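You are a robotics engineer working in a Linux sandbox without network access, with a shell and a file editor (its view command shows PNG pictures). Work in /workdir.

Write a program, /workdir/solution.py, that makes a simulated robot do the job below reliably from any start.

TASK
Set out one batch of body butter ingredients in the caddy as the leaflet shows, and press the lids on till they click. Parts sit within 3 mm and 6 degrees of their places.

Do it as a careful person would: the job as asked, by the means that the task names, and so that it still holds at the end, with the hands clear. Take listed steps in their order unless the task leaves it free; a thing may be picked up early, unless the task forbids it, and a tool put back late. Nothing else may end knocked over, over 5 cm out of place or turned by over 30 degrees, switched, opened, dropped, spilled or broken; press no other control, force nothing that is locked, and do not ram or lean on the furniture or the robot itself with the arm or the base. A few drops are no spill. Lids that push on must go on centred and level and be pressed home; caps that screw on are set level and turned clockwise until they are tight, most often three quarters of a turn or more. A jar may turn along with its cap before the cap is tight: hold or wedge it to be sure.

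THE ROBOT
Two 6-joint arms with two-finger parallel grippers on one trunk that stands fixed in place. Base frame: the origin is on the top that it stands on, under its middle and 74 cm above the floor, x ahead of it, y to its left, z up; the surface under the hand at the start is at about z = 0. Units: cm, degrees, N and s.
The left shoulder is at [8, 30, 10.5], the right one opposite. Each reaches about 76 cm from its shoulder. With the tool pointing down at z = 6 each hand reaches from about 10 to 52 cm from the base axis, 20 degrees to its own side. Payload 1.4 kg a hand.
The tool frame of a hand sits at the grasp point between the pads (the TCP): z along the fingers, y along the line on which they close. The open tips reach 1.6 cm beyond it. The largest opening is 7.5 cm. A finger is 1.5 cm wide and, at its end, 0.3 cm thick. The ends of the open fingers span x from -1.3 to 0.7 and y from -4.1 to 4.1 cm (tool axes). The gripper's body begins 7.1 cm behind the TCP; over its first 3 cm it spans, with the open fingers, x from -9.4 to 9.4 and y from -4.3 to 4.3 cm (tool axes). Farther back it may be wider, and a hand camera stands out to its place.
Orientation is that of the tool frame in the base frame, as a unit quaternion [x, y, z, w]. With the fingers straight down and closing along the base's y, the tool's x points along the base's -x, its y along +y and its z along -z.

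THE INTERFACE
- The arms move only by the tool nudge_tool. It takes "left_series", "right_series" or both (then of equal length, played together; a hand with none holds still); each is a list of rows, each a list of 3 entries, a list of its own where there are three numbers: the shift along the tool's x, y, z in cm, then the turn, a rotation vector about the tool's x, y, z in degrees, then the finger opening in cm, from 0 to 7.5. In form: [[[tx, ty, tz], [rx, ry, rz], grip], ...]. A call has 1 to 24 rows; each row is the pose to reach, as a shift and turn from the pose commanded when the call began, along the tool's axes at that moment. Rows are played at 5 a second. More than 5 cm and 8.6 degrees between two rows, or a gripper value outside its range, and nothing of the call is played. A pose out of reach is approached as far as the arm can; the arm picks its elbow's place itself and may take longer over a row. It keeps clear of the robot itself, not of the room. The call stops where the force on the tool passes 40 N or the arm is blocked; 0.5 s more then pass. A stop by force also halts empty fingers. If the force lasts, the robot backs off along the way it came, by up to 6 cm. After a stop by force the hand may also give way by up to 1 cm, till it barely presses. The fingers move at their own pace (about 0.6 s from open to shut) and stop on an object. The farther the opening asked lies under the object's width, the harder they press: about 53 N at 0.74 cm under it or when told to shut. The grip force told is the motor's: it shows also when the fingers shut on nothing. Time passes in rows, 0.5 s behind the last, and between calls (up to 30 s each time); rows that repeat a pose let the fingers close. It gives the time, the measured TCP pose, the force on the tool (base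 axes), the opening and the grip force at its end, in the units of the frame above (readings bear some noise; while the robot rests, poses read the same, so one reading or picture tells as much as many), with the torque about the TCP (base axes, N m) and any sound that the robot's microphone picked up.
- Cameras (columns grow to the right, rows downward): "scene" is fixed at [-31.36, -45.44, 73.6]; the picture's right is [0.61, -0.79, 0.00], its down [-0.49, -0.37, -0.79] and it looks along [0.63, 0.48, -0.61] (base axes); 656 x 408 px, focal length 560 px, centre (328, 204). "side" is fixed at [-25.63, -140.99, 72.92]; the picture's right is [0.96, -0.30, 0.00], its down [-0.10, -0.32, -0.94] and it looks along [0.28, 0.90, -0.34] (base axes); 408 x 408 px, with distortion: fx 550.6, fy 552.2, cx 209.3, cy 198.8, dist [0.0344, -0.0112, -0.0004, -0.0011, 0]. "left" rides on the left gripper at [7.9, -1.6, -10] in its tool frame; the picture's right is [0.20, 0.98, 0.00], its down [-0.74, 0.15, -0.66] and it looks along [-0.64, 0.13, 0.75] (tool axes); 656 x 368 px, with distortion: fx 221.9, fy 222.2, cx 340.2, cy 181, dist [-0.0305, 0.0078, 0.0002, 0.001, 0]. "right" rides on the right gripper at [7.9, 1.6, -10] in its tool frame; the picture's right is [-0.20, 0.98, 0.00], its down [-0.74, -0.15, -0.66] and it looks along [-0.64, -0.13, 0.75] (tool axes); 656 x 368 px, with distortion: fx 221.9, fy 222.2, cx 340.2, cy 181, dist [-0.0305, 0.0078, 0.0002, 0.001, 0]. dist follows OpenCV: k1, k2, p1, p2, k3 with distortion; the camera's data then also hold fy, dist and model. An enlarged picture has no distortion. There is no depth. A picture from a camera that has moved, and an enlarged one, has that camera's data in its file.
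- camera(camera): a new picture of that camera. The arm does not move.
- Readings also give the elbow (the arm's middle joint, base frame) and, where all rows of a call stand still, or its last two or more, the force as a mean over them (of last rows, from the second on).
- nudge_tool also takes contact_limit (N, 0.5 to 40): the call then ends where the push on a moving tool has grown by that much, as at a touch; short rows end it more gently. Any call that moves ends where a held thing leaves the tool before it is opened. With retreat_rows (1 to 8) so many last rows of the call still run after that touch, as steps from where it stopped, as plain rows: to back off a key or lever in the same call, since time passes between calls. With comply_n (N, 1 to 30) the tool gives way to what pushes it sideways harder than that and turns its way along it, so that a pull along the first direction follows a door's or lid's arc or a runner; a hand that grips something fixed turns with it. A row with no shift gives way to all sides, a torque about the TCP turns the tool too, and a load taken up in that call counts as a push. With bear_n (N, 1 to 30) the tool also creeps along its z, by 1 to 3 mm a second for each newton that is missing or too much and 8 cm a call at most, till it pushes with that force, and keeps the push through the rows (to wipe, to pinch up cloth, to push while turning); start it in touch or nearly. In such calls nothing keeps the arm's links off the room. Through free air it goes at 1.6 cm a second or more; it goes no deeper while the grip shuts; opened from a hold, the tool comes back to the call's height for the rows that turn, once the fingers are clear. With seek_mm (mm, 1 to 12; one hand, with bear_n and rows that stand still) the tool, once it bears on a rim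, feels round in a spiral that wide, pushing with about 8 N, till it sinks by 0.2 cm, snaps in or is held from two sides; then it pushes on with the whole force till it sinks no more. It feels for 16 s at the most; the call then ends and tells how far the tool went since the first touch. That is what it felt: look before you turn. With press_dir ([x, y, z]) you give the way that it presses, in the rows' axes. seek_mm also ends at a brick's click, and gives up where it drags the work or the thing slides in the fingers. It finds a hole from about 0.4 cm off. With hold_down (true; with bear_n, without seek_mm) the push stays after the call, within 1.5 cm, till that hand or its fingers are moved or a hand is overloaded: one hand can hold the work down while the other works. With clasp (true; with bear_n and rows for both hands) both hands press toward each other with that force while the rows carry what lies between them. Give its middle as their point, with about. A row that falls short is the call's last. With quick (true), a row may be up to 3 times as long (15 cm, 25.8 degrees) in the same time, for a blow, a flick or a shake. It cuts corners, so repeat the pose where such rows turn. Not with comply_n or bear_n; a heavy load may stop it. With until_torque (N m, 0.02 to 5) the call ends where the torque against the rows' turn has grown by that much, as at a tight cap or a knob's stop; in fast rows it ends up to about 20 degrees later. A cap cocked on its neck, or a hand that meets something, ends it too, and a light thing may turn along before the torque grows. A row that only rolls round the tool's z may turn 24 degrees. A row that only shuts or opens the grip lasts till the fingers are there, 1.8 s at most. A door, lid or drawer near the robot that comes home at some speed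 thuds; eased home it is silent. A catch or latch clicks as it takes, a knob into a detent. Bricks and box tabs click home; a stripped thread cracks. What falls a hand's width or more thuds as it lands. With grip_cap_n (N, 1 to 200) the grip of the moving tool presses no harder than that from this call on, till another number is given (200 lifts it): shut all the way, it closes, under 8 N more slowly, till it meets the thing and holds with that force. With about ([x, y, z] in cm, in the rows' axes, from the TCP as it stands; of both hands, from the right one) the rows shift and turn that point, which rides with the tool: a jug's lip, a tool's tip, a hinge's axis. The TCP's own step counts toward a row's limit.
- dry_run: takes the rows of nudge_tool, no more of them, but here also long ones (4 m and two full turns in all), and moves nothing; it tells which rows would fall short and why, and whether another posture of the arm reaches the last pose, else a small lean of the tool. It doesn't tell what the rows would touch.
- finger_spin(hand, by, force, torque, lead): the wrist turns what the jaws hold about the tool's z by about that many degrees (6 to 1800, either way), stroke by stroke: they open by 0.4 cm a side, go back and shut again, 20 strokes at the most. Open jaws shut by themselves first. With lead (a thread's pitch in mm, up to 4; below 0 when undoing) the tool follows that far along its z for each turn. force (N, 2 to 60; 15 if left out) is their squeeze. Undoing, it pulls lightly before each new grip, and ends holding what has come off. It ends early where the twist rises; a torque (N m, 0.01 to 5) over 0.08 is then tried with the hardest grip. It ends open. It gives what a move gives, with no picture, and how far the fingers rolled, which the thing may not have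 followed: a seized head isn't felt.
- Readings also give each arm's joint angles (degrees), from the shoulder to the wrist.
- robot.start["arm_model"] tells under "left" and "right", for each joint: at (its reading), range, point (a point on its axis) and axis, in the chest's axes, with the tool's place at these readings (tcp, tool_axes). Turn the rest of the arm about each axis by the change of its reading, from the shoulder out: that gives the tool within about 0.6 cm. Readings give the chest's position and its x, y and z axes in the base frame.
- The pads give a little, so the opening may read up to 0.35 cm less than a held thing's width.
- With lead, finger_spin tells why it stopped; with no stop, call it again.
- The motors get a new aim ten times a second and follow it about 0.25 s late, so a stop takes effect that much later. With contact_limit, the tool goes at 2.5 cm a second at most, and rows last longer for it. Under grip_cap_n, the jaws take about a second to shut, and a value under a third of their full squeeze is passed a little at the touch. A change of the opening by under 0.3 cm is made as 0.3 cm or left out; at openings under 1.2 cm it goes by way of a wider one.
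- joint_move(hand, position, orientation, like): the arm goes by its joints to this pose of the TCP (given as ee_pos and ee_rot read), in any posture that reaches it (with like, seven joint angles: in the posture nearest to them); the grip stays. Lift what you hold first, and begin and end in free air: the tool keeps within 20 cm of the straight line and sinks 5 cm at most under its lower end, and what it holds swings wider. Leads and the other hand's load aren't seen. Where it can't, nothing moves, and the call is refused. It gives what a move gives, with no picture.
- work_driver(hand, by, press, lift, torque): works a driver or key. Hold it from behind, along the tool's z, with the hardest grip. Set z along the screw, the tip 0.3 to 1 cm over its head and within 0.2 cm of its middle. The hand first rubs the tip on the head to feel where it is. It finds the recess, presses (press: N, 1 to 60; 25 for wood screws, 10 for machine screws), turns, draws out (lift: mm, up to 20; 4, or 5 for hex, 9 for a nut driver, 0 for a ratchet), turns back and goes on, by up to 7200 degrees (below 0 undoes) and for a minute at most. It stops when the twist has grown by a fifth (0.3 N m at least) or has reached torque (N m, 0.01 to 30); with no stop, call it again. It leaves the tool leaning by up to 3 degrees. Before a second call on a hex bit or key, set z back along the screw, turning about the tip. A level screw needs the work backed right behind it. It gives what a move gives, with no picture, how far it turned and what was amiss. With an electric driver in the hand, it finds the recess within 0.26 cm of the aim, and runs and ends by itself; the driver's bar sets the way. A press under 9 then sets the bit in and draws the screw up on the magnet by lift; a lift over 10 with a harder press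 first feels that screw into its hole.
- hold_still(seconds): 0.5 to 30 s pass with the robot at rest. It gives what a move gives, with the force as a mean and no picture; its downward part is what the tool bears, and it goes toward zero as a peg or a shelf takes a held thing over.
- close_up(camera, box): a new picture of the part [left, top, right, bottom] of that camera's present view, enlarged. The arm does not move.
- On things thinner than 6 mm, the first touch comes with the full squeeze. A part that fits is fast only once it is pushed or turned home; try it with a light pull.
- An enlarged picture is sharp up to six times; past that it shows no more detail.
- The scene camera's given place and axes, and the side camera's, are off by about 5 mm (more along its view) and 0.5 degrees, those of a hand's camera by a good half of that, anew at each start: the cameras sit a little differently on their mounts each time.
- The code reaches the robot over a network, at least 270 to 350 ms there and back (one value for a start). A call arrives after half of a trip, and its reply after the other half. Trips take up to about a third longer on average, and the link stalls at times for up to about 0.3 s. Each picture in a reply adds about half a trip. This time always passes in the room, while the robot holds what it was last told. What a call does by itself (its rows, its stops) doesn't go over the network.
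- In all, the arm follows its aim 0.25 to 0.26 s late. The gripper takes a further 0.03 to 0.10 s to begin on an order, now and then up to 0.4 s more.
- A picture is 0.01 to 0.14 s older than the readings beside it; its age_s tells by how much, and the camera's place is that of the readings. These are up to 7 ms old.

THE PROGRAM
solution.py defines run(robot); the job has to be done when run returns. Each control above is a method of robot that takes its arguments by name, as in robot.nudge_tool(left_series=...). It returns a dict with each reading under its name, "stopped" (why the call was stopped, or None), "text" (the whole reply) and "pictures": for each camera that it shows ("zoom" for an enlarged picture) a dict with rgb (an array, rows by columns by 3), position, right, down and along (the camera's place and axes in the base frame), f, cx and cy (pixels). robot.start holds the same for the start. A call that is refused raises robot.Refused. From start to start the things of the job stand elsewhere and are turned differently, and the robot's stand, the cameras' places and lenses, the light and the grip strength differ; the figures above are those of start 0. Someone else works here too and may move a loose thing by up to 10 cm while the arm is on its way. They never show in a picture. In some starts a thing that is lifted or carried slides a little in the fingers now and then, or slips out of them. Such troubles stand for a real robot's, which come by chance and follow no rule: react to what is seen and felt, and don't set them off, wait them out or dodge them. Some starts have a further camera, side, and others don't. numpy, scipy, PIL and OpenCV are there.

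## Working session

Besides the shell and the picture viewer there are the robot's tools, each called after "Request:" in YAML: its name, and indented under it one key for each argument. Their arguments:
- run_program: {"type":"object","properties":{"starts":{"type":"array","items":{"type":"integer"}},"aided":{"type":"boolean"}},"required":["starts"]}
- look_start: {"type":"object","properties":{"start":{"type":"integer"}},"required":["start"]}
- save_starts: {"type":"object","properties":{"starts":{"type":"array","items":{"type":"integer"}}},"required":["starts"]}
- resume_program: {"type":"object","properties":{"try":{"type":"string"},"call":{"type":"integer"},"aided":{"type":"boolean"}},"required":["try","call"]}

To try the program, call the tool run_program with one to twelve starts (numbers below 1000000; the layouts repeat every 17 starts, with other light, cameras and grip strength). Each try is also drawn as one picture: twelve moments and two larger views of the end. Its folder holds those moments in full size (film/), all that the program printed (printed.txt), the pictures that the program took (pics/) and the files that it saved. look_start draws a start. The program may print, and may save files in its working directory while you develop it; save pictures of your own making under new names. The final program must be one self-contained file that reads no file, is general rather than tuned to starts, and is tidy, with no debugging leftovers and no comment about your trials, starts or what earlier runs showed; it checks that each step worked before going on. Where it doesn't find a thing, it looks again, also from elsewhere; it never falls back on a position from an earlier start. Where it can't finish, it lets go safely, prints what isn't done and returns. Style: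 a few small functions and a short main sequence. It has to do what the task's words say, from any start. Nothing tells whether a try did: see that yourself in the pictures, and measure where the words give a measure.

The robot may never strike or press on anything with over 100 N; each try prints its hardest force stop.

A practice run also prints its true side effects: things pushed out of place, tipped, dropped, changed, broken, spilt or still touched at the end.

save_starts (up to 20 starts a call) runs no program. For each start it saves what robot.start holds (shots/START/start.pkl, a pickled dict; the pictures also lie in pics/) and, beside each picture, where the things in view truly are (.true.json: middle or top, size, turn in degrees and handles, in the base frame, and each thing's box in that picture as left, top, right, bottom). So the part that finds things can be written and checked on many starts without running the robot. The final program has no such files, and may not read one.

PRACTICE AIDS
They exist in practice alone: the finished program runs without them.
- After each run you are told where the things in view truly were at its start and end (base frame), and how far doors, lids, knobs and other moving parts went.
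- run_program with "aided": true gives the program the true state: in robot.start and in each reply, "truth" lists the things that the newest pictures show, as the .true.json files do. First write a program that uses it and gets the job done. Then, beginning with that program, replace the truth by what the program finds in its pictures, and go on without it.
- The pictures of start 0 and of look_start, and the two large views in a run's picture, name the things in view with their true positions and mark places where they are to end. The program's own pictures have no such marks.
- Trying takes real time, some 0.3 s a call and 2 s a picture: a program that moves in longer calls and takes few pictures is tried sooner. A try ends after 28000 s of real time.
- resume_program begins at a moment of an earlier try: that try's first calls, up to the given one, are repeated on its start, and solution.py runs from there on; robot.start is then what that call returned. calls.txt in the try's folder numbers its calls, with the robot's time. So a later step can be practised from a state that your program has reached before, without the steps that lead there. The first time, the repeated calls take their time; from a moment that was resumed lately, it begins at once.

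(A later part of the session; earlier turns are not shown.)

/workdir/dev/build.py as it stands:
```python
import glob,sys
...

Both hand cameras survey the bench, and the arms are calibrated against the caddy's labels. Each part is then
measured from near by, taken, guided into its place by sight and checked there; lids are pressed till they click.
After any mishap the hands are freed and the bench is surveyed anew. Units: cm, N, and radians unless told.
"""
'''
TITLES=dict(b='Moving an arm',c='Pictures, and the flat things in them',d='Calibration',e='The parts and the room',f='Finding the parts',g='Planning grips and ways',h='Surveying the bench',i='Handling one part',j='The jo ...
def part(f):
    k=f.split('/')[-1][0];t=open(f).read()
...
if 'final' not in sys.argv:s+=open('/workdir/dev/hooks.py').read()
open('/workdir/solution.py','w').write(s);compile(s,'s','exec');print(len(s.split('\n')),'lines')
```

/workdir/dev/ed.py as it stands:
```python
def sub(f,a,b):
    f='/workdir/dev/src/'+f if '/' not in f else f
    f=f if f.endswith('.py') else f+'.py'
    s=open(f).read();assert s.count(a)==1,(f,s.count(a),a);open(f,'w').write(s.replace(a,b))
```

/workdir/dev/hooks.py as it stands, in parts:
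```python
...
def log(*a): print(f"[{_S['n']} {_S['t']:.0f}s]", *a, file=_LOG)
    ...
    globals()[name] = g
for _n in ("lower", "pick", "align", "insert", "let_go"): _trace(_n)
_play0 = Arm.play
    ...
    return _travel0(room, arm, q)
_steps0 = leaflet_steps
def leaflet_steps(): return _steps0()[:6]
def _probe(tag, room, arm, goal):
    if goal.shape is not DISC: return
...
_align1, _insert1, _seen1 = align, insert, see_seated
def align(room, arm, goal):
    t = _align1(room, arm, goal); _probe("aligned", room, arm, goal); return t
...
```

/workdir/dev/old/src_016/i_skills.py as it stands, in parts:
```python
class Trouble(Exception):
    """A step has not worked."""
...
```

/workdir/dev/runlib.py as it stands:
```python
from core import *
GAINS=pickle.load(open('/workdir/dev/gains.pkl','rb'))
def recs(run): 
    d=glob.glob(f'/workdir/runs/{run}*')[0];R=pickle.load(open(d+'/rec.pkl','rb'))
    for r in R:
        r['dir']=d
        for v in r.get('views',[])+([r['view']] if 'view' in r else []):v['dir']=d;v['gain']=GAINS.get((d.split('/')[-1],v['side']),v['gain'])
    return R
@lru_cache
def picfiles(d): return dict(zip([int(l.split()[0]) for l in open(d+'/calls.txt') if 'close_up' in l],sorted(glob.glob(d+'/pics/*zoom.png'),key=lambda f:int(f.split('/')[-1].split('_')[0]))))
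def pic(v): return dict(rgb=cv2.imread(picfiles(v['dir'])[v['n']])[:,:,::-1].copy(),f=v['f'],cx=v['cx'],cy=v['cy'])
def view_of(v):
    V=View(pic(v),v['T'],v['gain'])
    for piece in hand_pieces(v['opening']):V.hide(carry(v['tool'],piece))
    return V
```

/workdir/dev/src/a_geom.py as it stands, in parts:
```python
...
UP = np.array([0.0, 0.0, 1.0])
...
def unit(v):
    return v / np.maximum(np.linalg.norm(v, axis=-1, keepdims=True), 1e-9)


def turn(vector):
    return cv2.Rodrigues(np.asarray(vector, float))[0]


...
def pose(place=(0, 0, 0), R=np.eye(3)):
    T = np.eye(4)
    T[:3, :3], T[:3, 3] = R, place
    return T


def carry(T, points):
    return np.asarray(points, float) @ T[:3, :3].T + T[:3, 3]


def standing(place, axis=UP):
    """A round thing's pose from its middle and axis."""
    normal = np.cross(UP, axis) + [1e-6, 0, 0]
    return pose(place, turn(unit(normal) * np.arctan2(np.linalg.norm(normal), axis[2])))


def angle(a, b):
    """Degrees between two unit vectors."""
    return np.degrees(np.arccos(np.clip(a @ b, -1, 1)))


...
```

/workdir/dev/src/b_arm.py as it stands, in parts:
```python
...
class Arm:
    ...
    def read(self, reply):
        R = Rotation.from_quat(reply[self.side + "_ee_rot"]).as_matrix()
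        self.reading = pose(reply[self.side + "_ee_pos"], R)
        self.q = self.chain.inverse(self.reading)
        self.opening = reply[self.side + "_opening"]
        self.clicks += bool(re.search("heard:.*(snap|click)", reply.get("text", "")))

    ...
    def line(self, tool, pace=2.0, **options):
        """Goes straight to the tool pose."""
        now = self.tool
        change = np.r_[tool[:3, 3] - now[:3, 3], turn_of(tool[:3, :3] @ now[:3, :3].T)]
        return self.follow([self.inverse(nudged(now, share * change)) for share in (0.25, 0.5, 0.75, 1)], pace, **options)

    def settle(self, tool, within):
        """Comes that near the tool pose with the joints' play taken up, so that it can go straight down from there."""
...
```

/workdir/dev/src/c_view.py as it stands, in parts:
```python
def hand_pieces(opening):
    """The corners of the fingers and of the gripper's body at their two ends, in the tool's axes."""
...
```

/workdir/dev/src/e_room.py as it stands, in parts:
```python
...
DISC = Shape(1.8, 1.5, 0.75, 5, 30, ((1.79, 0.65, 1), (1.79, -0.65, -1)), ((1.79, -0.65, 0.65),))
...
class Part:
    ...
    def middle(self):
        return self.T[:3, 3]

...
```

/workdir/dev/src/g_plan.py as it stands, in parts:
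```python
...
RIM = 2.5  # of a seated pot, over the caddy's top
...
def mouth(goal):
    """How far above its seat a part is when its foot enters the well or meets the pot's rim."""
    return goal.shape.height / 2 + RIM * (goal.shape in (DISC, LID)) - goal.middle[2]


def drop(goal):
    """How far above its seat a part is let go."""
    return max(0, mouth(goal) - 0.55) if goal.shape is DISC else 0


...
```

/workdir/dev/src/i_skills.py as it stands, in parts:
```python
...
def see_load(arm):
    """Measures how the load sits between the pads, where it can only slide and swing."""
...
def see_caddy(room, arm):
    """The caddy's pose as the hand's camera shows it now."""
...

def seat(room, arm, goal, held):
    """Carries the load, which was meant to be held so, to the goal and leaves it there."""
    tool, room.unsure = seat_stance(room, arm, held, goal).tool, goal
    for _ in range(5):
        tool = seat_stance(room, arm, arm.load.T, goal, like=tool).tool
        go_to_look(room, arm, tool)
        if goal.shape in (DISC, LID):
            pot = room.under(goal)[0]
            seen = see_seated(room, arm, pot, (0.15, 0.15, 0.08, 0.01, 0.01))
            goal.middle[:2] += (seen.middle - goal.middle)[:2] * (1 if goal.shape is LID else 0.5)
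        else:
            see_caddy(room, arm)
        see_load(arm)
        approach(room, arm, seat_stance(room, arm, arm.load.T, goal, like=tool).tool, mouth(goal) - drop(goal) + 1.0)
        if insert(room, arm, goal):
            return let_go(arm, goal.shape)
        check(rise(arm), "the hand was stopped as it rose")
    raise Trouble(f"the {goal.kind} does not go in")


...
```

```bash
cd /workdir/dev; python - <<'E'
from ed import sub
s=open('src/i_skills.py').read()
a=s.index('def align(');b=s.index('def seat(')
s=s[:a]+'''def aim(room, arm, goal):
    """By sight: the pose of the goal, that of the load in its axes, and the tool pose that has the load seated."""
    place = see_caddy(room, arm) @ goal.T
    see_load(arm)
    tool = np.linalg.inv(place) @ arm.tool
    load = tool @ arm.load.T
    return place, load, place @ np.linalg.inv(standing(load[:3, 3], load[:3, 2])) @ tool


def insert(room, arm, goal):
    """Brings the load level over its place and lowers it in; False where it catches on the rim."""
    for _ in range(4):
        place, load, tool = aim(room, arm, goal)
        arm.settle(pose((mouth(goal) + 0.5) * place[:3, 2]) @ tool, 0.06)
        if np.hypot(*load[:2, 3]) < 0.25 and angle(load[:3, 2], UP) < 4:
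            arm.line(pose(-0.2 * UP) @ tool, 0.3, contact_limit=10)
            return arm.tool[2, 3] - tool[2, 3] < 0.35
    raise Trouble(f"the {goal.kind} does not come over its place")


def centre(room, arm, goal):
    """Brings a disc into the middle of the pot's mouth, with the fingertips clear of the rim; False if it does not get there."""
    for allowed in (0, 0.07, 0.09, 0.11, 0.13, 0.16, 0.2):
        place, load, tool = aim(room, arm, goal)
        tips = carry(np.linalg.inv(place) @ tool, hand_pieces(arm.opening)[:2, 0].reshape(-1, 3))[:, 2].min()
        height = max(drop(goal), RIM + 0.4 - goal.middle[2] - tips)
        if np.hypot(*load[:2, 3]) < allowed and abs(load[2, 3] - height) < 0.25 and angle(load[:3, 2], UP) < 5:
            return True
        arm.settle(pose(height * place[:3, 2]) @ tool, 0.06)
    return False


'''+s[b:]
open('src/i_skills.py','w').write(s)
sub('i_skills.py','        if insert(room, arm, goal):','        if (centre if goal.shape is DISC else insert)(room, arm, goal):')
sub('g_plan.py','max(0, mouth(goal) - 0.55) if goal.shape is DISC else 0','mouth(goal) - 0.15 if goal.shape is DISC else 0')
h=open('hooks_base.py').read().replace('("lower", "pick", "align", "insert", "let_go")','("lower", "pick", "centre", "insert", "let_go")')
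h+='''
_aim0, _seen1 = aim, see_seated
def aim(room, arm, goal):
    place, load, tool = _aim0(room, arm, goal); log("   aim", load[:3, 3], f"{angle(load[:3,2],UP):.1f}")
    if goal.shape is DISC: _REC.append(dict(what="probe", tag="aim", goal=goal.middle.copy(), seen=goal.middle + load[:3, 3], truth=_S["truth"], kind=goal.kind, side=arm.side, tool=arm.tool, p=(arm.tool @ arm.load.T)[:3, 3], tips=carry(np.linalg.inv(place) @ arm.tool, hand_pieces(arm.opening)[:2, 0].reshape(-1, 3))[:, 2].min() + goal.middle[2] - RIM))
    return place, load, tool
def see_seated(room, arm, part, spread):
    s = _seen1(room, arm, part, spread)
    if part.shape is DISC: _REC.append(dict(what="probe", tag="final", goal=part.middle.copy(), seen=s.middle, truth=_S["truth"], kind=part.kind, side=arm.side, tool=arm.tool, p=carry(room.caddy, s.middle)))
    return s
'''
open('hooks_base.py','w').write(h)
open('hooks.py','w').write(h+'''_steps0 = leaflet_steps
def leaflet_steps(): return _steps0()[:6]
''')
E
cat > t33.py <<'E'
from runlib import *
NAMES={'beeswax disc':'beeswax','shea butter disc':'shea butter','coconut oil disc':'coconut oil'}
A=[];N=[]
for d in sorted(sum((glob.glob('/workdir/runs/'+a+'*') for a in sys.argv[1].split(',')),[])):
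    P=[r for r in recs(d.split('/')[-1]) if r['what']=='probe'];aims=[]
    for r in P:
        c=[t for t in r['truth'] if t['name']=='ingredient caddy']
        if c: C=pose(c[0]['centre'],turn(np.radians(c[0]['yaw'])*UP))
        nom=np.array([8.2*round(r['goal'][0]/8.2),3.6])
        T=[np.array(t['centre']) for t in r['truth'] if NAMES.get(t['name'])==r['kind']];t=min(T,key=lambda t:np.linalg.norm(t-r['p']),default=np.full(3,np.nan))
        if np.linalg.norm(t-r['p'])>1.2: t=t*np.nan
        F=np.array([unit(r['tool'][:2,0]),unit(r['tool'][:2,1])])@C[:2,:2]
        v=np.array([F@(v[:2]-nom) for v in (r['goal'],r['seen'],carry(np.linalg.inv(C),t))])
        if r['tag']=='aim': aims.append((v,r['tips'],t[2]))
        elif aims:
            A.append([aims[-1][0],v]);N.append(len(aims));a=A[-1]
            if len(sys.argv)>2: print(d[-3:],r['kind'][:4],r['side'][0],f"{r['goal'][2]:4.1f}",np.array([np.linalg.norm(x[0][1]-x[0][0]) for x in aims]),f"tips {aims[-1][1]:.2f} z {aims[-1][2]}",'true',a[0][2],'fin',a[1][2]);
            aims=[]
A=np.array(A);print(len(A),'aims',np.bincount(N))
for n,v in (('goal',A[:,0,0]),('held true',A[:,0,2]),('held true-seen',A[:,0,2]-A[:,0,1]),('fin-held',A[:,1,2]-A[:,0,2]),('fin true',A[:,1,2])): print(n,np.nanmean(v,0),np.nanstd(v,0),np.sort(np.nan_to_num(np.linalg.norm(v,axis=1)))[-4:])
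E
python build.py
```

```text
1471 lines
```

Request:
run_program:
  starts: [304,306,300,308,311,303]
  aided: true

```text
start 304: the program ran to its end; ended at 656 s after 389 calls; force stops 0; side effects: none; picture: runs/024_start304/film.png
truly, at the start (base frame, cm): ingredient caddy middle [35.6, 9.0, 2.3], turned -90.0 degrees; small glass pot middle [42.5, -9.4, 2.9], turned 39.0 degrees; small glass pot middle [33.6, -10.5, 2.9], turned -90.0 degrees; small glass pot middle [10.4, -8.1, 1.9], turned -176.0 degrees; beeswax disc middle [29.1, 29.0, 1.8], turned -90.0 degrees; shea butter disc middle [43.9, 27.5, 1.8], turned -102.0 degrees; shea butter disc middle [43.0, 43.0, 1.4], turned -103.0 degrees; coconut oil disc middle [16.0, 30.0, 1.5], turned 89.0 degrees; coconut oil disc middle [29.5, 37.8, 1.8], turned -2.0 degrees; lavender vial middle [20.8, -3.6, 4.5], turned -70.0 degrees; tea tree vial middle [21.6, 7.4, 4.5], turned -22.0 degrees; pot lid middle [48.4, -23.8, 1.3], turned -5.0 degrees; pot lid middle [40.5, -18.3, 1.7], turned -108.0 degrees; pot lid middle [28.5, -21.4, 1.7], turned 105.0 degrees; cocoa butter disc middle [36.6, 29.0, 1.8], turned -90.0 degrees; cocoa butter disc middle [44.1, 36.5, 1.8], turned -90.0 degrees
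truly, at the end (base frame, cm): ingredient caddy middle [35.6, 9.0, 2.3], turned -90.0 degrees; small glass pot middle [39.2, 0.8, 4.1], turned 71.0 degrees; small glass pot middle [39.2, 17.3, 4.1], turned -40.0 degrees; small glass pot middle [39.2, 9.1, 4.1], turned -115.0 degrees; beeswax disc middle [39.2, 17.3, 3.4], turned -111.0 degrees; shea butter disc middle [39.2, 9.0, 3.4], turned -133.0 degrees; shea butter disc middle [39.1, 9.0, 4.9], turned 149.0 degrees; coconut oil disc middle [39.1, 0.8, 4.9], turned 97.0 degrees; coconut oil disc middle [39.3, 0.8, 3.4], turned -71.0 degrees; lavender vial middle [20.8, -3.6, 4.5], turned -70.0 degrees; tea tree vial middle [21.6, 7.4, 4.5], turned -22.0 degrees; pot lid middle [48.4, -23.9, 1.3], turned -5.0 degrees; pot lid middle [40.5, -18.3, 1.7], turned -108.0 degrees; pot lid middle [28.5, -21.4, 1.7], turned 105.0 degrees; cocoa butter disc middle [36.6, 29.0, 1.8], turned -90.0 degrees; clove vial middle [21.6, 17.5, 4.5], turned -90.0 degrees
The batch is set out and the lids have clicked.

start 306: the program ran to its end; ended at 577 s after 351 calls; force stops 0; side effects: none; picture: runs/024_start306/film.png
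truly, at the start (base frame, cm): ingredient caddy middle [35.6, 19.0, 2.3], turned -90.0 degrees; small glass pot middle [45.2, -1.4, 2.9], turned -88.0 degrees; small glass pot middle [33.6, -0.5, 2.9], turned -90.0 degrees; small glass pot middle [9.7, -8.3, 1.9], turned -28.0 degrees; beeswax disc middle [38.1, 45.8, 1.8], turned 1.0 degrees; shea butter disc middle [44.1, 39.0, 1.8], turned -90.0 degrees; shea butter disc middle [28.9, 51.3, 1.8], turned -21.0 degrees; coconut oil disc middle [16.8, 41.8, 1.8], turned 47.0 degrees; coconut oil disc middle [31.9, 44.5, 1.8], turned -113.0 degrees; lavender vial middle [18.4, 5.9, 4.5], turned -25.0 degrees; tea tree vial middle [24.7, 19.4, 4.5], turned -176.0 degrees; pot lid middle [43.6, -13.9, 1.7], turned -103.0 degrees; pot lid middle [33.6, -9.3, 1.7], turned -90.0 degrees; pot lid middle [25.5, -0.5, 1.7], turned -29.0 degrees; cocoa butter disc middle [36.6, 39.0, 1.8], turned -90.0 degrees; guest towel middle [29.6, -30.3, 1.9], its own corners [[24.0, -19.4, 0.3], [22.4, -33.2, 1.9], [18.6, -41.2, 0.7], [31.4, -20.6, 5.0]], 33% lying open
truly, at the end (base frame, cm): ingredient caddy middle [35.6, 19.0, 2.3], turned -90.0 degrees; small glass pot middle [39.3, 10.7, 4.1], turned -94.0 degrees; small glass pot middle [39.2, 19.1, 4.1], turned -48.0 degrees; small glass pot middle [39.2, 27.1, 4.1], turned 52.0 degrees; beeswax disc middle [39.1, 27.1, 3.4], turned -41.0 degrees; shea butter disc middle [39.2, 19.1, 3.4], turned -119.0 degrees; shea butter disc middle [39.1, 19.2, 4.9], turned -89.0 degrees; coconut oil disc middle [39.2, 10.8, 4.9], turned -62.0 degrees; coconut oil disc middle [39.3, 10.8, 3.4], turned -173.0 degrees; lavender vial middle [18.4, 5.9, 4.5], turned -25.0 degrees;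 tea tree vial middle [24.7, 19.4, 4.5], turned -176.0 degrees; pot lid middle [43.6, -13.9, 1.7], turned -103.0 degrees; pot lid middle [33.6, -9.3, 1.7], turned -90.0 degrees; pot lid middle [25.5, -0.5, 1.7], turned -29.0 degrees; clove vial middle [21.6, 27.5, 4.5], turned -90.0 degrees; guest towel middle [29.6, -30.3, 1.9], its own corners [[24.0, -19.4, 0.3], [22.4, -33.2, 1.9], [18.6, -41.2, 0.7], [31.4, -20.6, 5.0]], 33% lying open
The batch is set out and the lids have clicked.

start 300: the program ran to its end; ended at 582 s after 355 calls; force stops 0; side effects: none; picture: runs/024_start300/film.png
truly, at the start (base frame, cm): ingredient caddy middle [35.6, -1.0, 2.3], turned -90.0 degrees; small glass pot middle [42.6, -20.5, 2.9], turned -90.0 degrees; small glass pot middle [34.7, -20.3, 2.9], turned 83.0 degrees; small glass pot middle [24.6, -20.5, 2.9], turned -90.0 degrees; beeswax disc middle [29.1, 19.0, 1.8], turned -90.0 degrees; shea butter disc middle [44.1, 19.0, 1.8], turned -90.0 degrees; shea butter disc middle [28.5, 28.3, 1.8], turned -59.0 degrees; coconut oil disc middle [8.6, 11.2, 0.8], turned -126.0 degrees; coconut oil disc middle [37.6, 33.1, 1.4], turned -68.0 degrees; lavender vial middle [10.8, -8.5, 3.5], turned 71.0 degrees; tea tree vial middle [19.9, -11.0, 4.5], turned -59.0 degrees; pot lid middle [48.2, -31.9, 1.5], turned -161.0 degrees; pot lid middle [33.6, -29.3, 1.7], turned -90.0 degrees; pot lid middle [22.7, -32.1, 1.7], turned 0.0 degrees; cocoa butter disc middle [44.1, 26.5, 1.8], turned -90.0 degrees; cocoa butter disc middle [36.6, 19.0, 1.8], turned -90.0 degrees
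truly, at the end (base frame, cm): ingredient caddy middle [35.6, -1.0, 2.3], turned -90.0 degrees; small glass pot middle [39.2, -1.1, 4.1], turned -51.0 degrees; small glass pot middle [39.1, 7.3, 4.1], turned 123.0 degrees; small glass pot middle [39.2, -9.1, 4.1], turned -79.0 degrees; beeswax disc middle [39.0, 7.2, 3.4], turned -114.0 degrees; shea butter disc middle [39.2, -0.9, 4.9], turned -122.0 degrees; shea butter disc middle [39.1, -1.1, 3.4], turned -119.0 degrees; coconut oil disc middle [39.2, -9.1, 3.4], turned 174.0 degrees; coconut oil disc middle [39.1, -9.0, 4.9], turned 171.0 degrees; lavender vial middle [10.8, -8.5, 3.5], turned 71.0 degrees; tea tree vial middle [19.9, -11.0, 4.5], turned -59.0 degrees; pot lid middle [48.2, -31.9, 1.5], turned -161.0 degrees; pot lid middle [33.6, -29.3, 1.7], turned -90.0 degrees; pot lid middle [22.7, -32.1, 1.7], turned 0.0 degrees; cocoa butter disc middle [36.6, 19.0, 1.8], turned -90.0 degrees; cocoa butter disc middle [44.1, 26.5, 1.8], turned -90.0 degrees
The batch is set out and the lids have clicked.

start 308: the program ran to its end; ended at 991 s after 546 calls; force stops 0; side effects: none; picture: runs/024_start308/film.png
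truly, at the start (base frame, cm): ingredient caddy middle [35.6, -1.0, 2.3], turned -90.0 degrees; small glass pot middle [42.6, -20.5, 2.9], turned -90.0 degrees; small glass pot middle [33.6, -20.5, 2.9], turned -90.0 degrees; small glass pot middle [10.1, -17.8, 1.9], turned 91.0 degrees; beeswax disc middle [28.6, 20.5, 1.8], turned 83.0 degrees; shea butter disc middle [43.2, 19.3, 1.8], turned 33.0 degrees; shea butter disc middle [30.3, 27.9, 1.8], turned -101.0 degrees; coconut oil disc middle [10.4, 13.0, 0.8], turned 42.0 degrees; coconut oil disc middle [36.6, 26.5, 1.8], turned -90.0 degrees; lavender vial middle [24.0, -12.6, 4.5], turned -32.0 degrees; tea tree vial middle [10.7, -9.7, 3.5], turned 57.0 degrees; pot lid middle [48.2, -33.6, 1.3], turned 124.0 degrees; pot lid middle [33.6, -29.3, 1.7], turned -90.0 degrees; pot lid middle [26.3, -33.7, 1.7], turned -79.0 degrees; cocoa butter disc middle [44.1, 26.5, 1.8], turned -90.0 degrees; cocoa butter disc middle [36.6, 19.0, 1.8], turned -90.0 degrees
truly, at the end (base frame, cm): ingredient caddy middle [35.6, -1.0, 2.3], turned -90.0 degrees; small glass pot middle [39.2, -1.0, 4.1], turned -50.0 degrees; small glass pot middle [39.2, -9.1, 4.1], turned -60.0 degrees; small glass pot middle [39.2, 7.2, 4.1], turned 161.0 degrees; beeswax disc middle [39.2, 7.2, 3.4], turned 53.0 degrees; shea butter disc middle [39.0, -0.9, 4.9], turned -7.0 degrees; shea butter disc middle [39.3, -1.0, 3.4], turned -141.0 degrees; coconut oil disc middle [39.3, -9.2, 3.4], turned -9.0 degrees; coconut oil disc middle [39.3, -9.0, 4.9], turned -129.0 degrees; lavender vial middle [24.0, -12.6, 4.5], turned -32.0 degrees; tea tree vial middle [10.7, -9.7, 3.5], turned 57.0 degrees; pot lid middle [48.2, -33.6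, 1.3], turned 124.0 degrees; pot lid middle [33.6, -29.3, 1.7], turned -90.0 degrees; pot lid middle [26.3, -33.7, 1.7], turned -79.0 degrees; cocoa butter disc middle [36.6, 19.0, 1.8], turned -90.0 degrees; cocoa butter disc middle [44.1, 26.5, 1.8], turned -90.0 degrees
Looking again, as the pot is not where it was.
Looking again, as the pot did not come along.
Looking again, as the pot is not where it was.
The batch is set out and the lids have clicked.

start 311: the program ran to its end; ended at 777 s after 457 calls; force stops 0; side effects: none; picture: runs/024_start311/film.png
truly, at the start (base frame, cm): ingredient caddy middle [35.6, 1.1, 2.3], turned 68.0 degrees; small glass pot middle [43.0, -22.2, 2.9], turned -43.0 degrees; small glass pot middle [36.1, -17.9, 2.9], turned -179.0 degrees; small glass pot middle [14.8, -22.7, 2.5], turned 127.0 degrees; beeswax disc middle [32.0, 25.1, 1.8], turned 126.0 degrees; shea butter disc middle [43.8, 20.7, 1.8], turned 84.0 degrees; shea butter disc middle [41.7, 31.8, 1.8], turned 110.0 degrees; coconut oil disc middle [19.0, 12.8, 1.8], turned -180.0 degrees; coconut oil disc middle [35.0, 31.4, 1.8], turned 85.0 degrees; lavender vial middle [9.6, -13.2, 3.5], turned 141.0 degrees; tea tree vial middle [17.1, -12.4, 4.5], turned 85.0 degrees; pot lid middle [43.3, -34.6, 1.5], turned -136.0 degrees; pot lid middle [32.4, -33.7, 1.7], turned -142.0 degrees; pot lid middle [28.3, -22.1, 1.7], turned 108.0 degrees; cocoa butter disc middle [44.1, 26.5, 1.8], turned -90.0 degrees; cocoa butter disc middle [36.6, 19.0, 1.8], turned -90.0 degrees
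truly, at the end (base frame, cm): ingredient caddy middle [35.6, 1.1, 2.3], turned 68.0 degrees; small glass pot middle [32.3, 2.5, 4.1], turned 4.0 degrees; small glass pot middle [35.3, 10.2, 4.1], turned -137.0 degrees; small glass pot middle [29.2, -5.1, 4.1], turned 65.0 degrees; beeswax disc middle [29.1, -5.1, 3.4], turned 82.0 degrees; shea butter disc middle [32.2, 2.5, 4.9], turned 89.0 degrees; shea butter disc middle [32.2, 2.6, 3.4], turned 99.0 degrees; coconut oil disc middle [35.2, 10.1, 4.9], turned -132.0 degrees; coconut oil disc middle [35.3, 10.1, 3.4], turned 54.0 degrees; lavender vial middle [9.6, -13.2, 3.5], turned 141.0 degrees; tea tree vial middle [17.1, -12.4, 4.5], turned 85.0 degrees; pot lid middle [43.3, -34.6, 1.5], turned -136.0 degrees; pot lid middle [32.4, -33.7, 1.7], turned -142.0 degrees; pot lid middle [28.3, -22.1, 1.7], turned 108.0 degrees; cocoa butter disc middle [36.6, 19.0, 1.8], turned -90.0 degrees; cocoa butter disc middle [44.1, 26.5, 1.8], turned -90.0 degrees
Looking again, as the pot is not in the hand.
The batch is set out and the lids have clicked.

start 303: the program ran to its end; ended at 673 s after 398 calls; force stops 0; side effects: none; picture: runs/024_start303/film.png
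truly, at the start (base frame, cm): ingredient caddy middle [35.6, 9.0, 2.3], turned -90.0 degrees; small glass pot middle [42.6, -10.5, 2.9], turned -90.0 degrees; small glass pot middle [31.5, -8.3, 2.9], turned -22.0 degrees; small glass pot middle [17.1, -23.9, 3.0], turned 11.0 degrees; beeswax disc middle [29.1, 29.0, 1.8], turned -90.0 degrees; shea butter disc middle [44.1, 29.0, 1.8], turned -90.0 degrees; shea butter disc middle [30.5, 38.6, 1.8], turned 103.0 degrees; coconut oil disc middle [15.5, 24.1, 1.4], turned -63.0 degrees; coconut oil disc middle [42.1, 42.9, 1.4], turned 75.0 degrees; lavender vial middle [23.5, 3.6, 4.5], turned -65.0 degrees; tea tree vial middle [21.6, 9.0, 4.5], turned -90.0 degrees; pot lid middle [47.4, -21.2, 1.7], turned 59.0 degrees; pot lid middle [34.9, -24.5, 1.5], turned -178.0 degrees; pot lid middle [19.5, -9.2, 1.7], turned -60.0 degrees; cocoa butter disc middle [36.6, 29.0, 1.8], turned -90.0 degrees; cocoa butter disc middle [44.1, 36.5, 1.8], turned -90.0 degrees
truly, at the end (base frame, cm): ingredient caddy middle [35.6, 9.0, 2.3], turned -90.0 degrees; small glass pot middle [39.2, 0.8, 4.1], turned -60.0 degrees; small glass pot middle [39.1, 9.0, 4.1], turned -13.0 degrees; small glass pot middle [39.2, 17.1, 4.1], turned 61.0 degrees; beeswax disc middle [39.1, 17.2, 3.4], turned -111.0 degrees; shea butter disc middle [39.0, 9.0, 4.9], turned -120.0 degrees; shea butter disc middle [39.1, 9.0, 3.4], turned 50.0 degrees; coconut oil disc middle [39.3, 0.9, 4.9], turned 137.0 degrees; coconut oil disc middle [39.1, 0.8, 3.4], turned -45.0 degrees; lavender vial middle [23.5, 3.6, 4.5], turned -65.0 degrees; tea tree vial middle [21.6, 9.0, 4.5], turned -90.0 degrees; pot lid middle [47.4, -21.2, 1.7],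 turned 59.0 degrees; pot lid middle [34.9, -24.5, 1.5], turned -178.0 degrees; pot lid middle [19.5, -9.2, 1.7], turned -60.0 degrees; cocoa butter disc middle [36.6, 29.0, 1.8], turned -90.0 degrees; guest towel middle [29.6, -40.3, 1.9], its own corners [[24.0, -29.4, 0.3], [22.4, -43.2, 1.9], [18.6, -51.2, 0.7], [31.4, -30.6, 5.0]], 33% lying open
The batch is set out and the lids have clicked.
```

```bash
cd /workdir/dev; cp old/solution_022.py ../solution.py; python t33.py 024 v; grep -h TROUBLE ../runs/024*/log.txt
```

```text
300 bees l -0.1 [0.22 0.04] tips 0.51 z 6.8 true [0.14 0.04] fin [ 0.17 -0.1 ]
300 shea l -0.1 [0.07 0.16 0.05] tips 0.20 z 6.4 true [-0.14  0.01] fin [-0.01 -0.14]
300 shea l  1.4 [0.15 0.24 0.2  0.05] tips 0.19 z 6.5 true [-0.  0.] fin [0.08 0.06]
300 coco r -0.1 [0.07 0.14 0.12 0.2  0.19 0.04] tips 0.48 z 6.9 true [-0.05  0.09] fin [0.04 0.14]
300 coco l  1.4 [0.15 0.08 0.04] tips 0.30 z 6.7 true [-0.  0.] fin [0.22 0.05]
303 bees l -0.1 [0.21 0.09 0.11 0.03] tips 0.41 z 6.7 true [-0. -0.] fin [ 0.09 -0.04]
303 shea l -0.1 [0.14 0.17 0.05] tips 0.48 z 6.5 true [ 0.09 -0.05] fin [ 0.09 -0.05]
303 shea l  1.4 [0.1  0.18 0.23 0.05] tips 0.38 z 6.8 true [ 0.04 -0.14] fin [ 0.17 -0.1 ]
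303 coco l -0.1 [0.43 0.23 0.09 0.12 0.53 0.71 0.13] tips 0.37 z 6.6 true [0.06 0.08] fin [ 0.08 -0.07]
303 coco l  1.4 [0.24 0.25 0.14 0.17 0.03] tips 0.98 z 7.0 true [-0.04 -0.14] fin [ 0.14 -0.04]
304 bees l -0.1 [0.17 0.16 0.04] tips 0.43 z 6.7 true [0.13 0.06] fin [0.03 0.09]
304 shea l -0.1 [0.28 0.1  0.1  0.3  0.05] tips 0.57 z 6.5 true [-0.  0.] fin [-0.  0.]
304 shea l  1.4 [0.41 0.16 0.07] tips 0.33 z 6.7 true [-0.01  0.14] fin [ 0.08 -0.06]
304 coco l -0.1 [0.37 0.2  0.37 0.48 0.25 0.09] tips 0.39 z 6.6 true [-0.06  0.08] fin [-0.13  0.15]
304 coco l  1.4 [0.26 0.22 0.1  0.19 0.1 ] tips 0.37 z 6.7 true [-0.14  0.01] fin [ 0.06 -0.08]
306 bees l -0.1 [0.23 0.19 0.04] tips 0.17 z 6.5 true [ 0.08 -0.12] fin [ 0.08 -0.12]
306 shea l -0.1 [0.11 0.1  0.06] tips 0.50 z 6.7 true [0.03 0.09] fin [0.03 0.09]
306 shea l  1.4 [0.3  0.14 0.07] tips 0.41 z 6.7 true [-0.06  0.13] fin [0.16 0.15]
306 coco l -0.1 [0.28 0.19 0.12 0.17 0.33 0.13] tips 0.49 z 6.5 true [-0.17  0.1 ] fin [-0.14 -0.04]
306 coco l  1.4 [0.21 0.04] tips 0.26 z 6.4 true [-0.  0.] fin [-0.  0.]
308 bees l -0.1 [0.15 0.03] tips 0.41 z 6.7 true [-0.  0.] fin [-0.  0.]
308 shea l -0.1 [0.39 0.11 0.08] tips 0.59 z 6.9 true [-0.01 -0.14] fin [-0.14  0.01]
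308 shea l  1.4 [0.45 0.16 0.2  0.1 ] tips 0.45 z 6.4 true [ 0.14 -0.01] fin [ 0.21 -0.09]
308 coco r -0.1 [0.19 0.08 0.09] tips 0.47 z 6.7 true [-0. -0.] fin [-0. -0.]
308 coco l  1.4 [0.05 0.27 0.33 0.17 0.25 0.07 0.29 0.18 0.21 0.16 0.17 0.44 0.03 0.07] tips 0.57 z 6.9 true [0.15 0.13] fin [0.09 0.21]
311 bees l -0.1 [0.08 0.11 0.18 0.17 0.14 0.33 0.08 0.08 0.23 0.06] tips 0.20 z 6.5 true [0.04 0.03] fin [ 0.09 -0.05]
311 shea l -0.1 [0.16 0.3  0.05] tips 0.29 z 6.8 true [0.01 0.06] fin [0.01 0.06]
311 shea l  1.4 [0.17 0.03] tips 0.43 z 6.8 true [0.01 0.06] fin [ 0.08 -0.  ]
311 coco l -0.1 [0.2  0.19 0.1  0.11 0.09] tips 0.52 z 6.8 true [0.19 0.06] fin [0.05 0.02]
311 coco l  1.4 [0.25 0.13 0.14 0.06] tips 0.42 z 6.9 true [0.05 0.02] fin [ 0.14 -0.03]
30 aims [ 0  0  4 11  5  4  3  1  0  0  1  0  0  0  1]
goal [0.01 0.02] [0.03 0.04] [0.07 0.07 0.08 0.09]
held true [0.02 0.02] [0.08 0.08] [0.14 0.2  0.2  0.2 ]
held true-seen [-0.   -0.02] [0.05 0.03] [0.1  0.1  0.11 0.12]
fin-held [ 0.04 -0.02] [0.09 0.08] [0.22 0.22 0.22 0.22]
fin true [0.06 0.  ] [0.09 0.09] [0.22 0.22 0.22 0.22]
[41 96s] TROUBLE the pot is not where it was
[152 312s] TROUBLE the pot did not come along
[198 424s] TROUBLE the pot is not where it was
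[83 165s] TROUBLE the pot is not in the hand
```

```bash
cd /workdir/dev; ls; cat build.py; cat hooks.py | head -60; wc -l src/*
```

```text
__pycache__
build.py
cadmed.npy
cal.pkl
colours.pkl
core.py
data.py
dfit.py
dfit2.py
dfit3.py
dfit4.py
dfit5.py
dfit6.py
dfit7.py
dfit8.py
disc.pkl
dry.py
dry153.pkl
dry154.pkl
dry155.pkl
dry156.pkl
e1.py
ed.py
err.pkl
ev.py
gains.pkl
hooks.py
hooks_base.py
k1.pkl
lib.py
lid.py
mock.py
mont.py
old
pl.py
room.pkl
runlib.py
sheet.py
src
t1.py
t10.py
t11.py
t12.py
t13.py
t14.py
t15.py
t16.py
t17.py
t18.py
t19.py
t2.py
t20.py
t21.py
t22.py
t23.py
t24.py
t25.py
t26.py
t27.py
t28.py
t29.py
t3.py
t30.py
t31.py
t32.py
t33.py
t34.py
t4.py
t5.py
t6.py
t7.py
t8.py
t9.py
tr.sh
vis.py
wb.pkl
x8.npy
import glob,sys
HEAD='''"""Sets out one batch of body butter ingredients in the caddy, in the order of the leaflet.

Both hand cameras survey the bench, and the arms are calibrated against the caddy's labels. Each part is then
measured from near by, taken, guided into its place by sight and checked there; lids are pressed till they click.
After any mishap the hands are freed and the bench is surveyed anew. Units: cm, N, and radians unless told.
"""
'''
TITLES=dict(b='Moving an arm',c='Pictures, and the flat things in them',d='Calibration',e='The parts and the room',f='Finding the parts',g='Planning grips and ways',h='Surveying the bench',i='Handling one part',j='The job')
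def part(f):
    k=f.split('/')[-1][0];t=open(f).read()
    return t.replace('UP = np.array','\n# ---- Geometry\n\nUP = np.array',1) if k=='a' else f'# ---- {TITLES[k]}\n\n'+t
s=HEAD+'\n\n'.join(map(part,sorted(glob.glob('/workdir/dev/src/*.py'))))
if 'final' not in sys.argv:s+=open('/workdir/dev/hooks.py').read()
open('/workdir/solution.py','w').write(s);compile(s,'s','exec');print(len(s.split('\n')),'lines')


# ---- dev hooks
import pickle, traceback, time
np.set_printoptions(suppress=True, linewidth=220, precision=2)
_LOG = open("log.txt", "w", buffering=1); _REC = []; _S = dict(n=0, reply={}, truth=[], t=0)
_NAMES={'small glass pot':'pot','pot lid':'lid','beeswax disc':'beeswax','shea butter disc':'shea butter','coconut oil disc':'coconut oil','cocoa butter disc':'cocoa butter','lavender vial':'lavender','tea tree vial':'tea tree','clove vial':'clove'}
def log(*a): print(f"[{_S['n']} {_S['t']:.0f}s]", *a, file=_LOG)
class _Proxy:
    def __init__(s, r): s.r = r; s.start = r.start; s.Refused = r.Refused
    def __getattr__(s, k):
        def f(**kw):
            _S["n"] += 1
            try: rep = getattr(s.r, k)(**kw)
            except s.Refused as e: log("REFUSED", k, e); raise
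            _S["t"] = rep.get("time_s", _S["t"]); _S["reply"] = rep
            if rep.get("truth") is not None: _S["truth"] = rep["truth"]
            odd = [l for l in rep.get("text", "").split("\n") if l.startswith("heard") or "short" in l]
            if rep.get("stopped") or odd or "bear_n" in kw:
                side = "left" if "left_series" in kw else "right"
                log("  !", k, {a: b for a, b in kw.items() if "series" not in a}, "stopped:", (rep.get("stopped") or "").replace("the force on the tool changed by as much as was asked; the commanded pose now lies on the row's line, as far along as the tool got", "touch"), odd, rep.get(side + "_force"), rep.get(side + "_ee_pos"), rep.get(side + "_opening"))
            return rep
        return f
_view0 = Arm.view
def _view(self, picture, q, opening):
    v = _view0(self, picture, q, opening)
    v.rec = dict(n=picture.get("n"), f=picture["f"], cx=picture["cx"], cy=picture["cy"], T=v.T, gain=self.gain, tool=self.forward(q), opening=opening, side=self.side, truth=picture.get("truth"))
    _S["view"] = v.rec
    return v
Arm.view = _view
_snap0 = Arm.snap
def _snap(self, *a):
    s = _snap0(self, *a); s[0]["n"] = _S["n"]; s[0]["truth"] = _S["truth"]; return s
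Arm.snap = _snap
def _err(p):
    T = [t for t in _S["truth"] if _NAMES.get(t["name"]) == p.kind]
    if not T: return ""
    t = min(T, key=lambda t: np.linalg.norm(p.middle - t["centre"])); return f"err {p.middle - t['centre']} tilt {angle(p.T[:3,2],UP):.0f}/{t.get('tilt')}"
_sight0 = sight
def sight(arm, part, spread, **k):
    p = _sight0(arm, part, spread, **k); who = traceback.extract_stack()[-2].name
    _REC.append(dict(what=who, view=_S["view"], kind=part.kind, T0=part.T, spread=spread, T=p.T, score=p.score))
    log(f"   sight/{who} {p.kind} {p.score:.2f}", p.middle, "moved", p.middle - part.middle, f"{angle(p.T[:3,2],part.T[:3,2]):.0f}deg", _err(p)); return p
_fit0 = fit_caddy
def fit_caddy(view, T, *a):
    r = _fit0(view, T, *a); who = traceback.extract_stack()[-2].name
    if who != "find_caddy" and r[1] > 0.8:
        _REC.append(dict(what="caddy", view=view.rec, T0=T, T=r[0], score=r[1]))
        log(f"   caddy share {r[1]:.2f} seen {r[2]:.2f}", r[0][:3, 3], f"yaw {np.degrees(yaw_of(r[0])):.1f} tilt {angle(r[0][:3,2],UP):.1f}")
    return r
_fp0 = find_parts
def find_parts(room, views):
    P = _fp0(room, views)
    _REC.append(dict(what="survey", views=[v.rec for v in views], caddy=room.caddy, board=room.board, leaflet=room.leaflet, seated=[(p.kind, p.T) for p in room.seated], parts=[(p.kind, p.T, p.score) for p in P], arms=[(a.offsets, a.shift, a.camera, a.gain) for a in room.arms]))
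    log("survey caddy", room.caddy[:2, 3], "; ".join(f"{p.kind} {p.score:.2f} {p.middle.round(1)} {angle(p.T[:3,2],UP):.0f}" for p in P)); return P
_np0 = next_plan
def next_plan(room, goals):
    p = _np0(room, goals)
    if p.arm: log(f"PLAN {p.part.kind} {p.part.middle} {p.arm.side} lean {p.lean} cost {p.cost:.1f} ->", p.goal.middle if p.goal else ("spot", p.spot.middle, p.spot.T[:3, 2]))
    return p
  106 src/a_geom.py
  120 src/b_arm.py
  190 src/c_view.py
   41 src/d_calib.py
  183 src/e_room.py
  144 src/f_parts.py
  166 src/g_plan.py
   50 src/h_survey.py
  224 src/i_skills.py
   85 src/j_main.py
 1309 total
```

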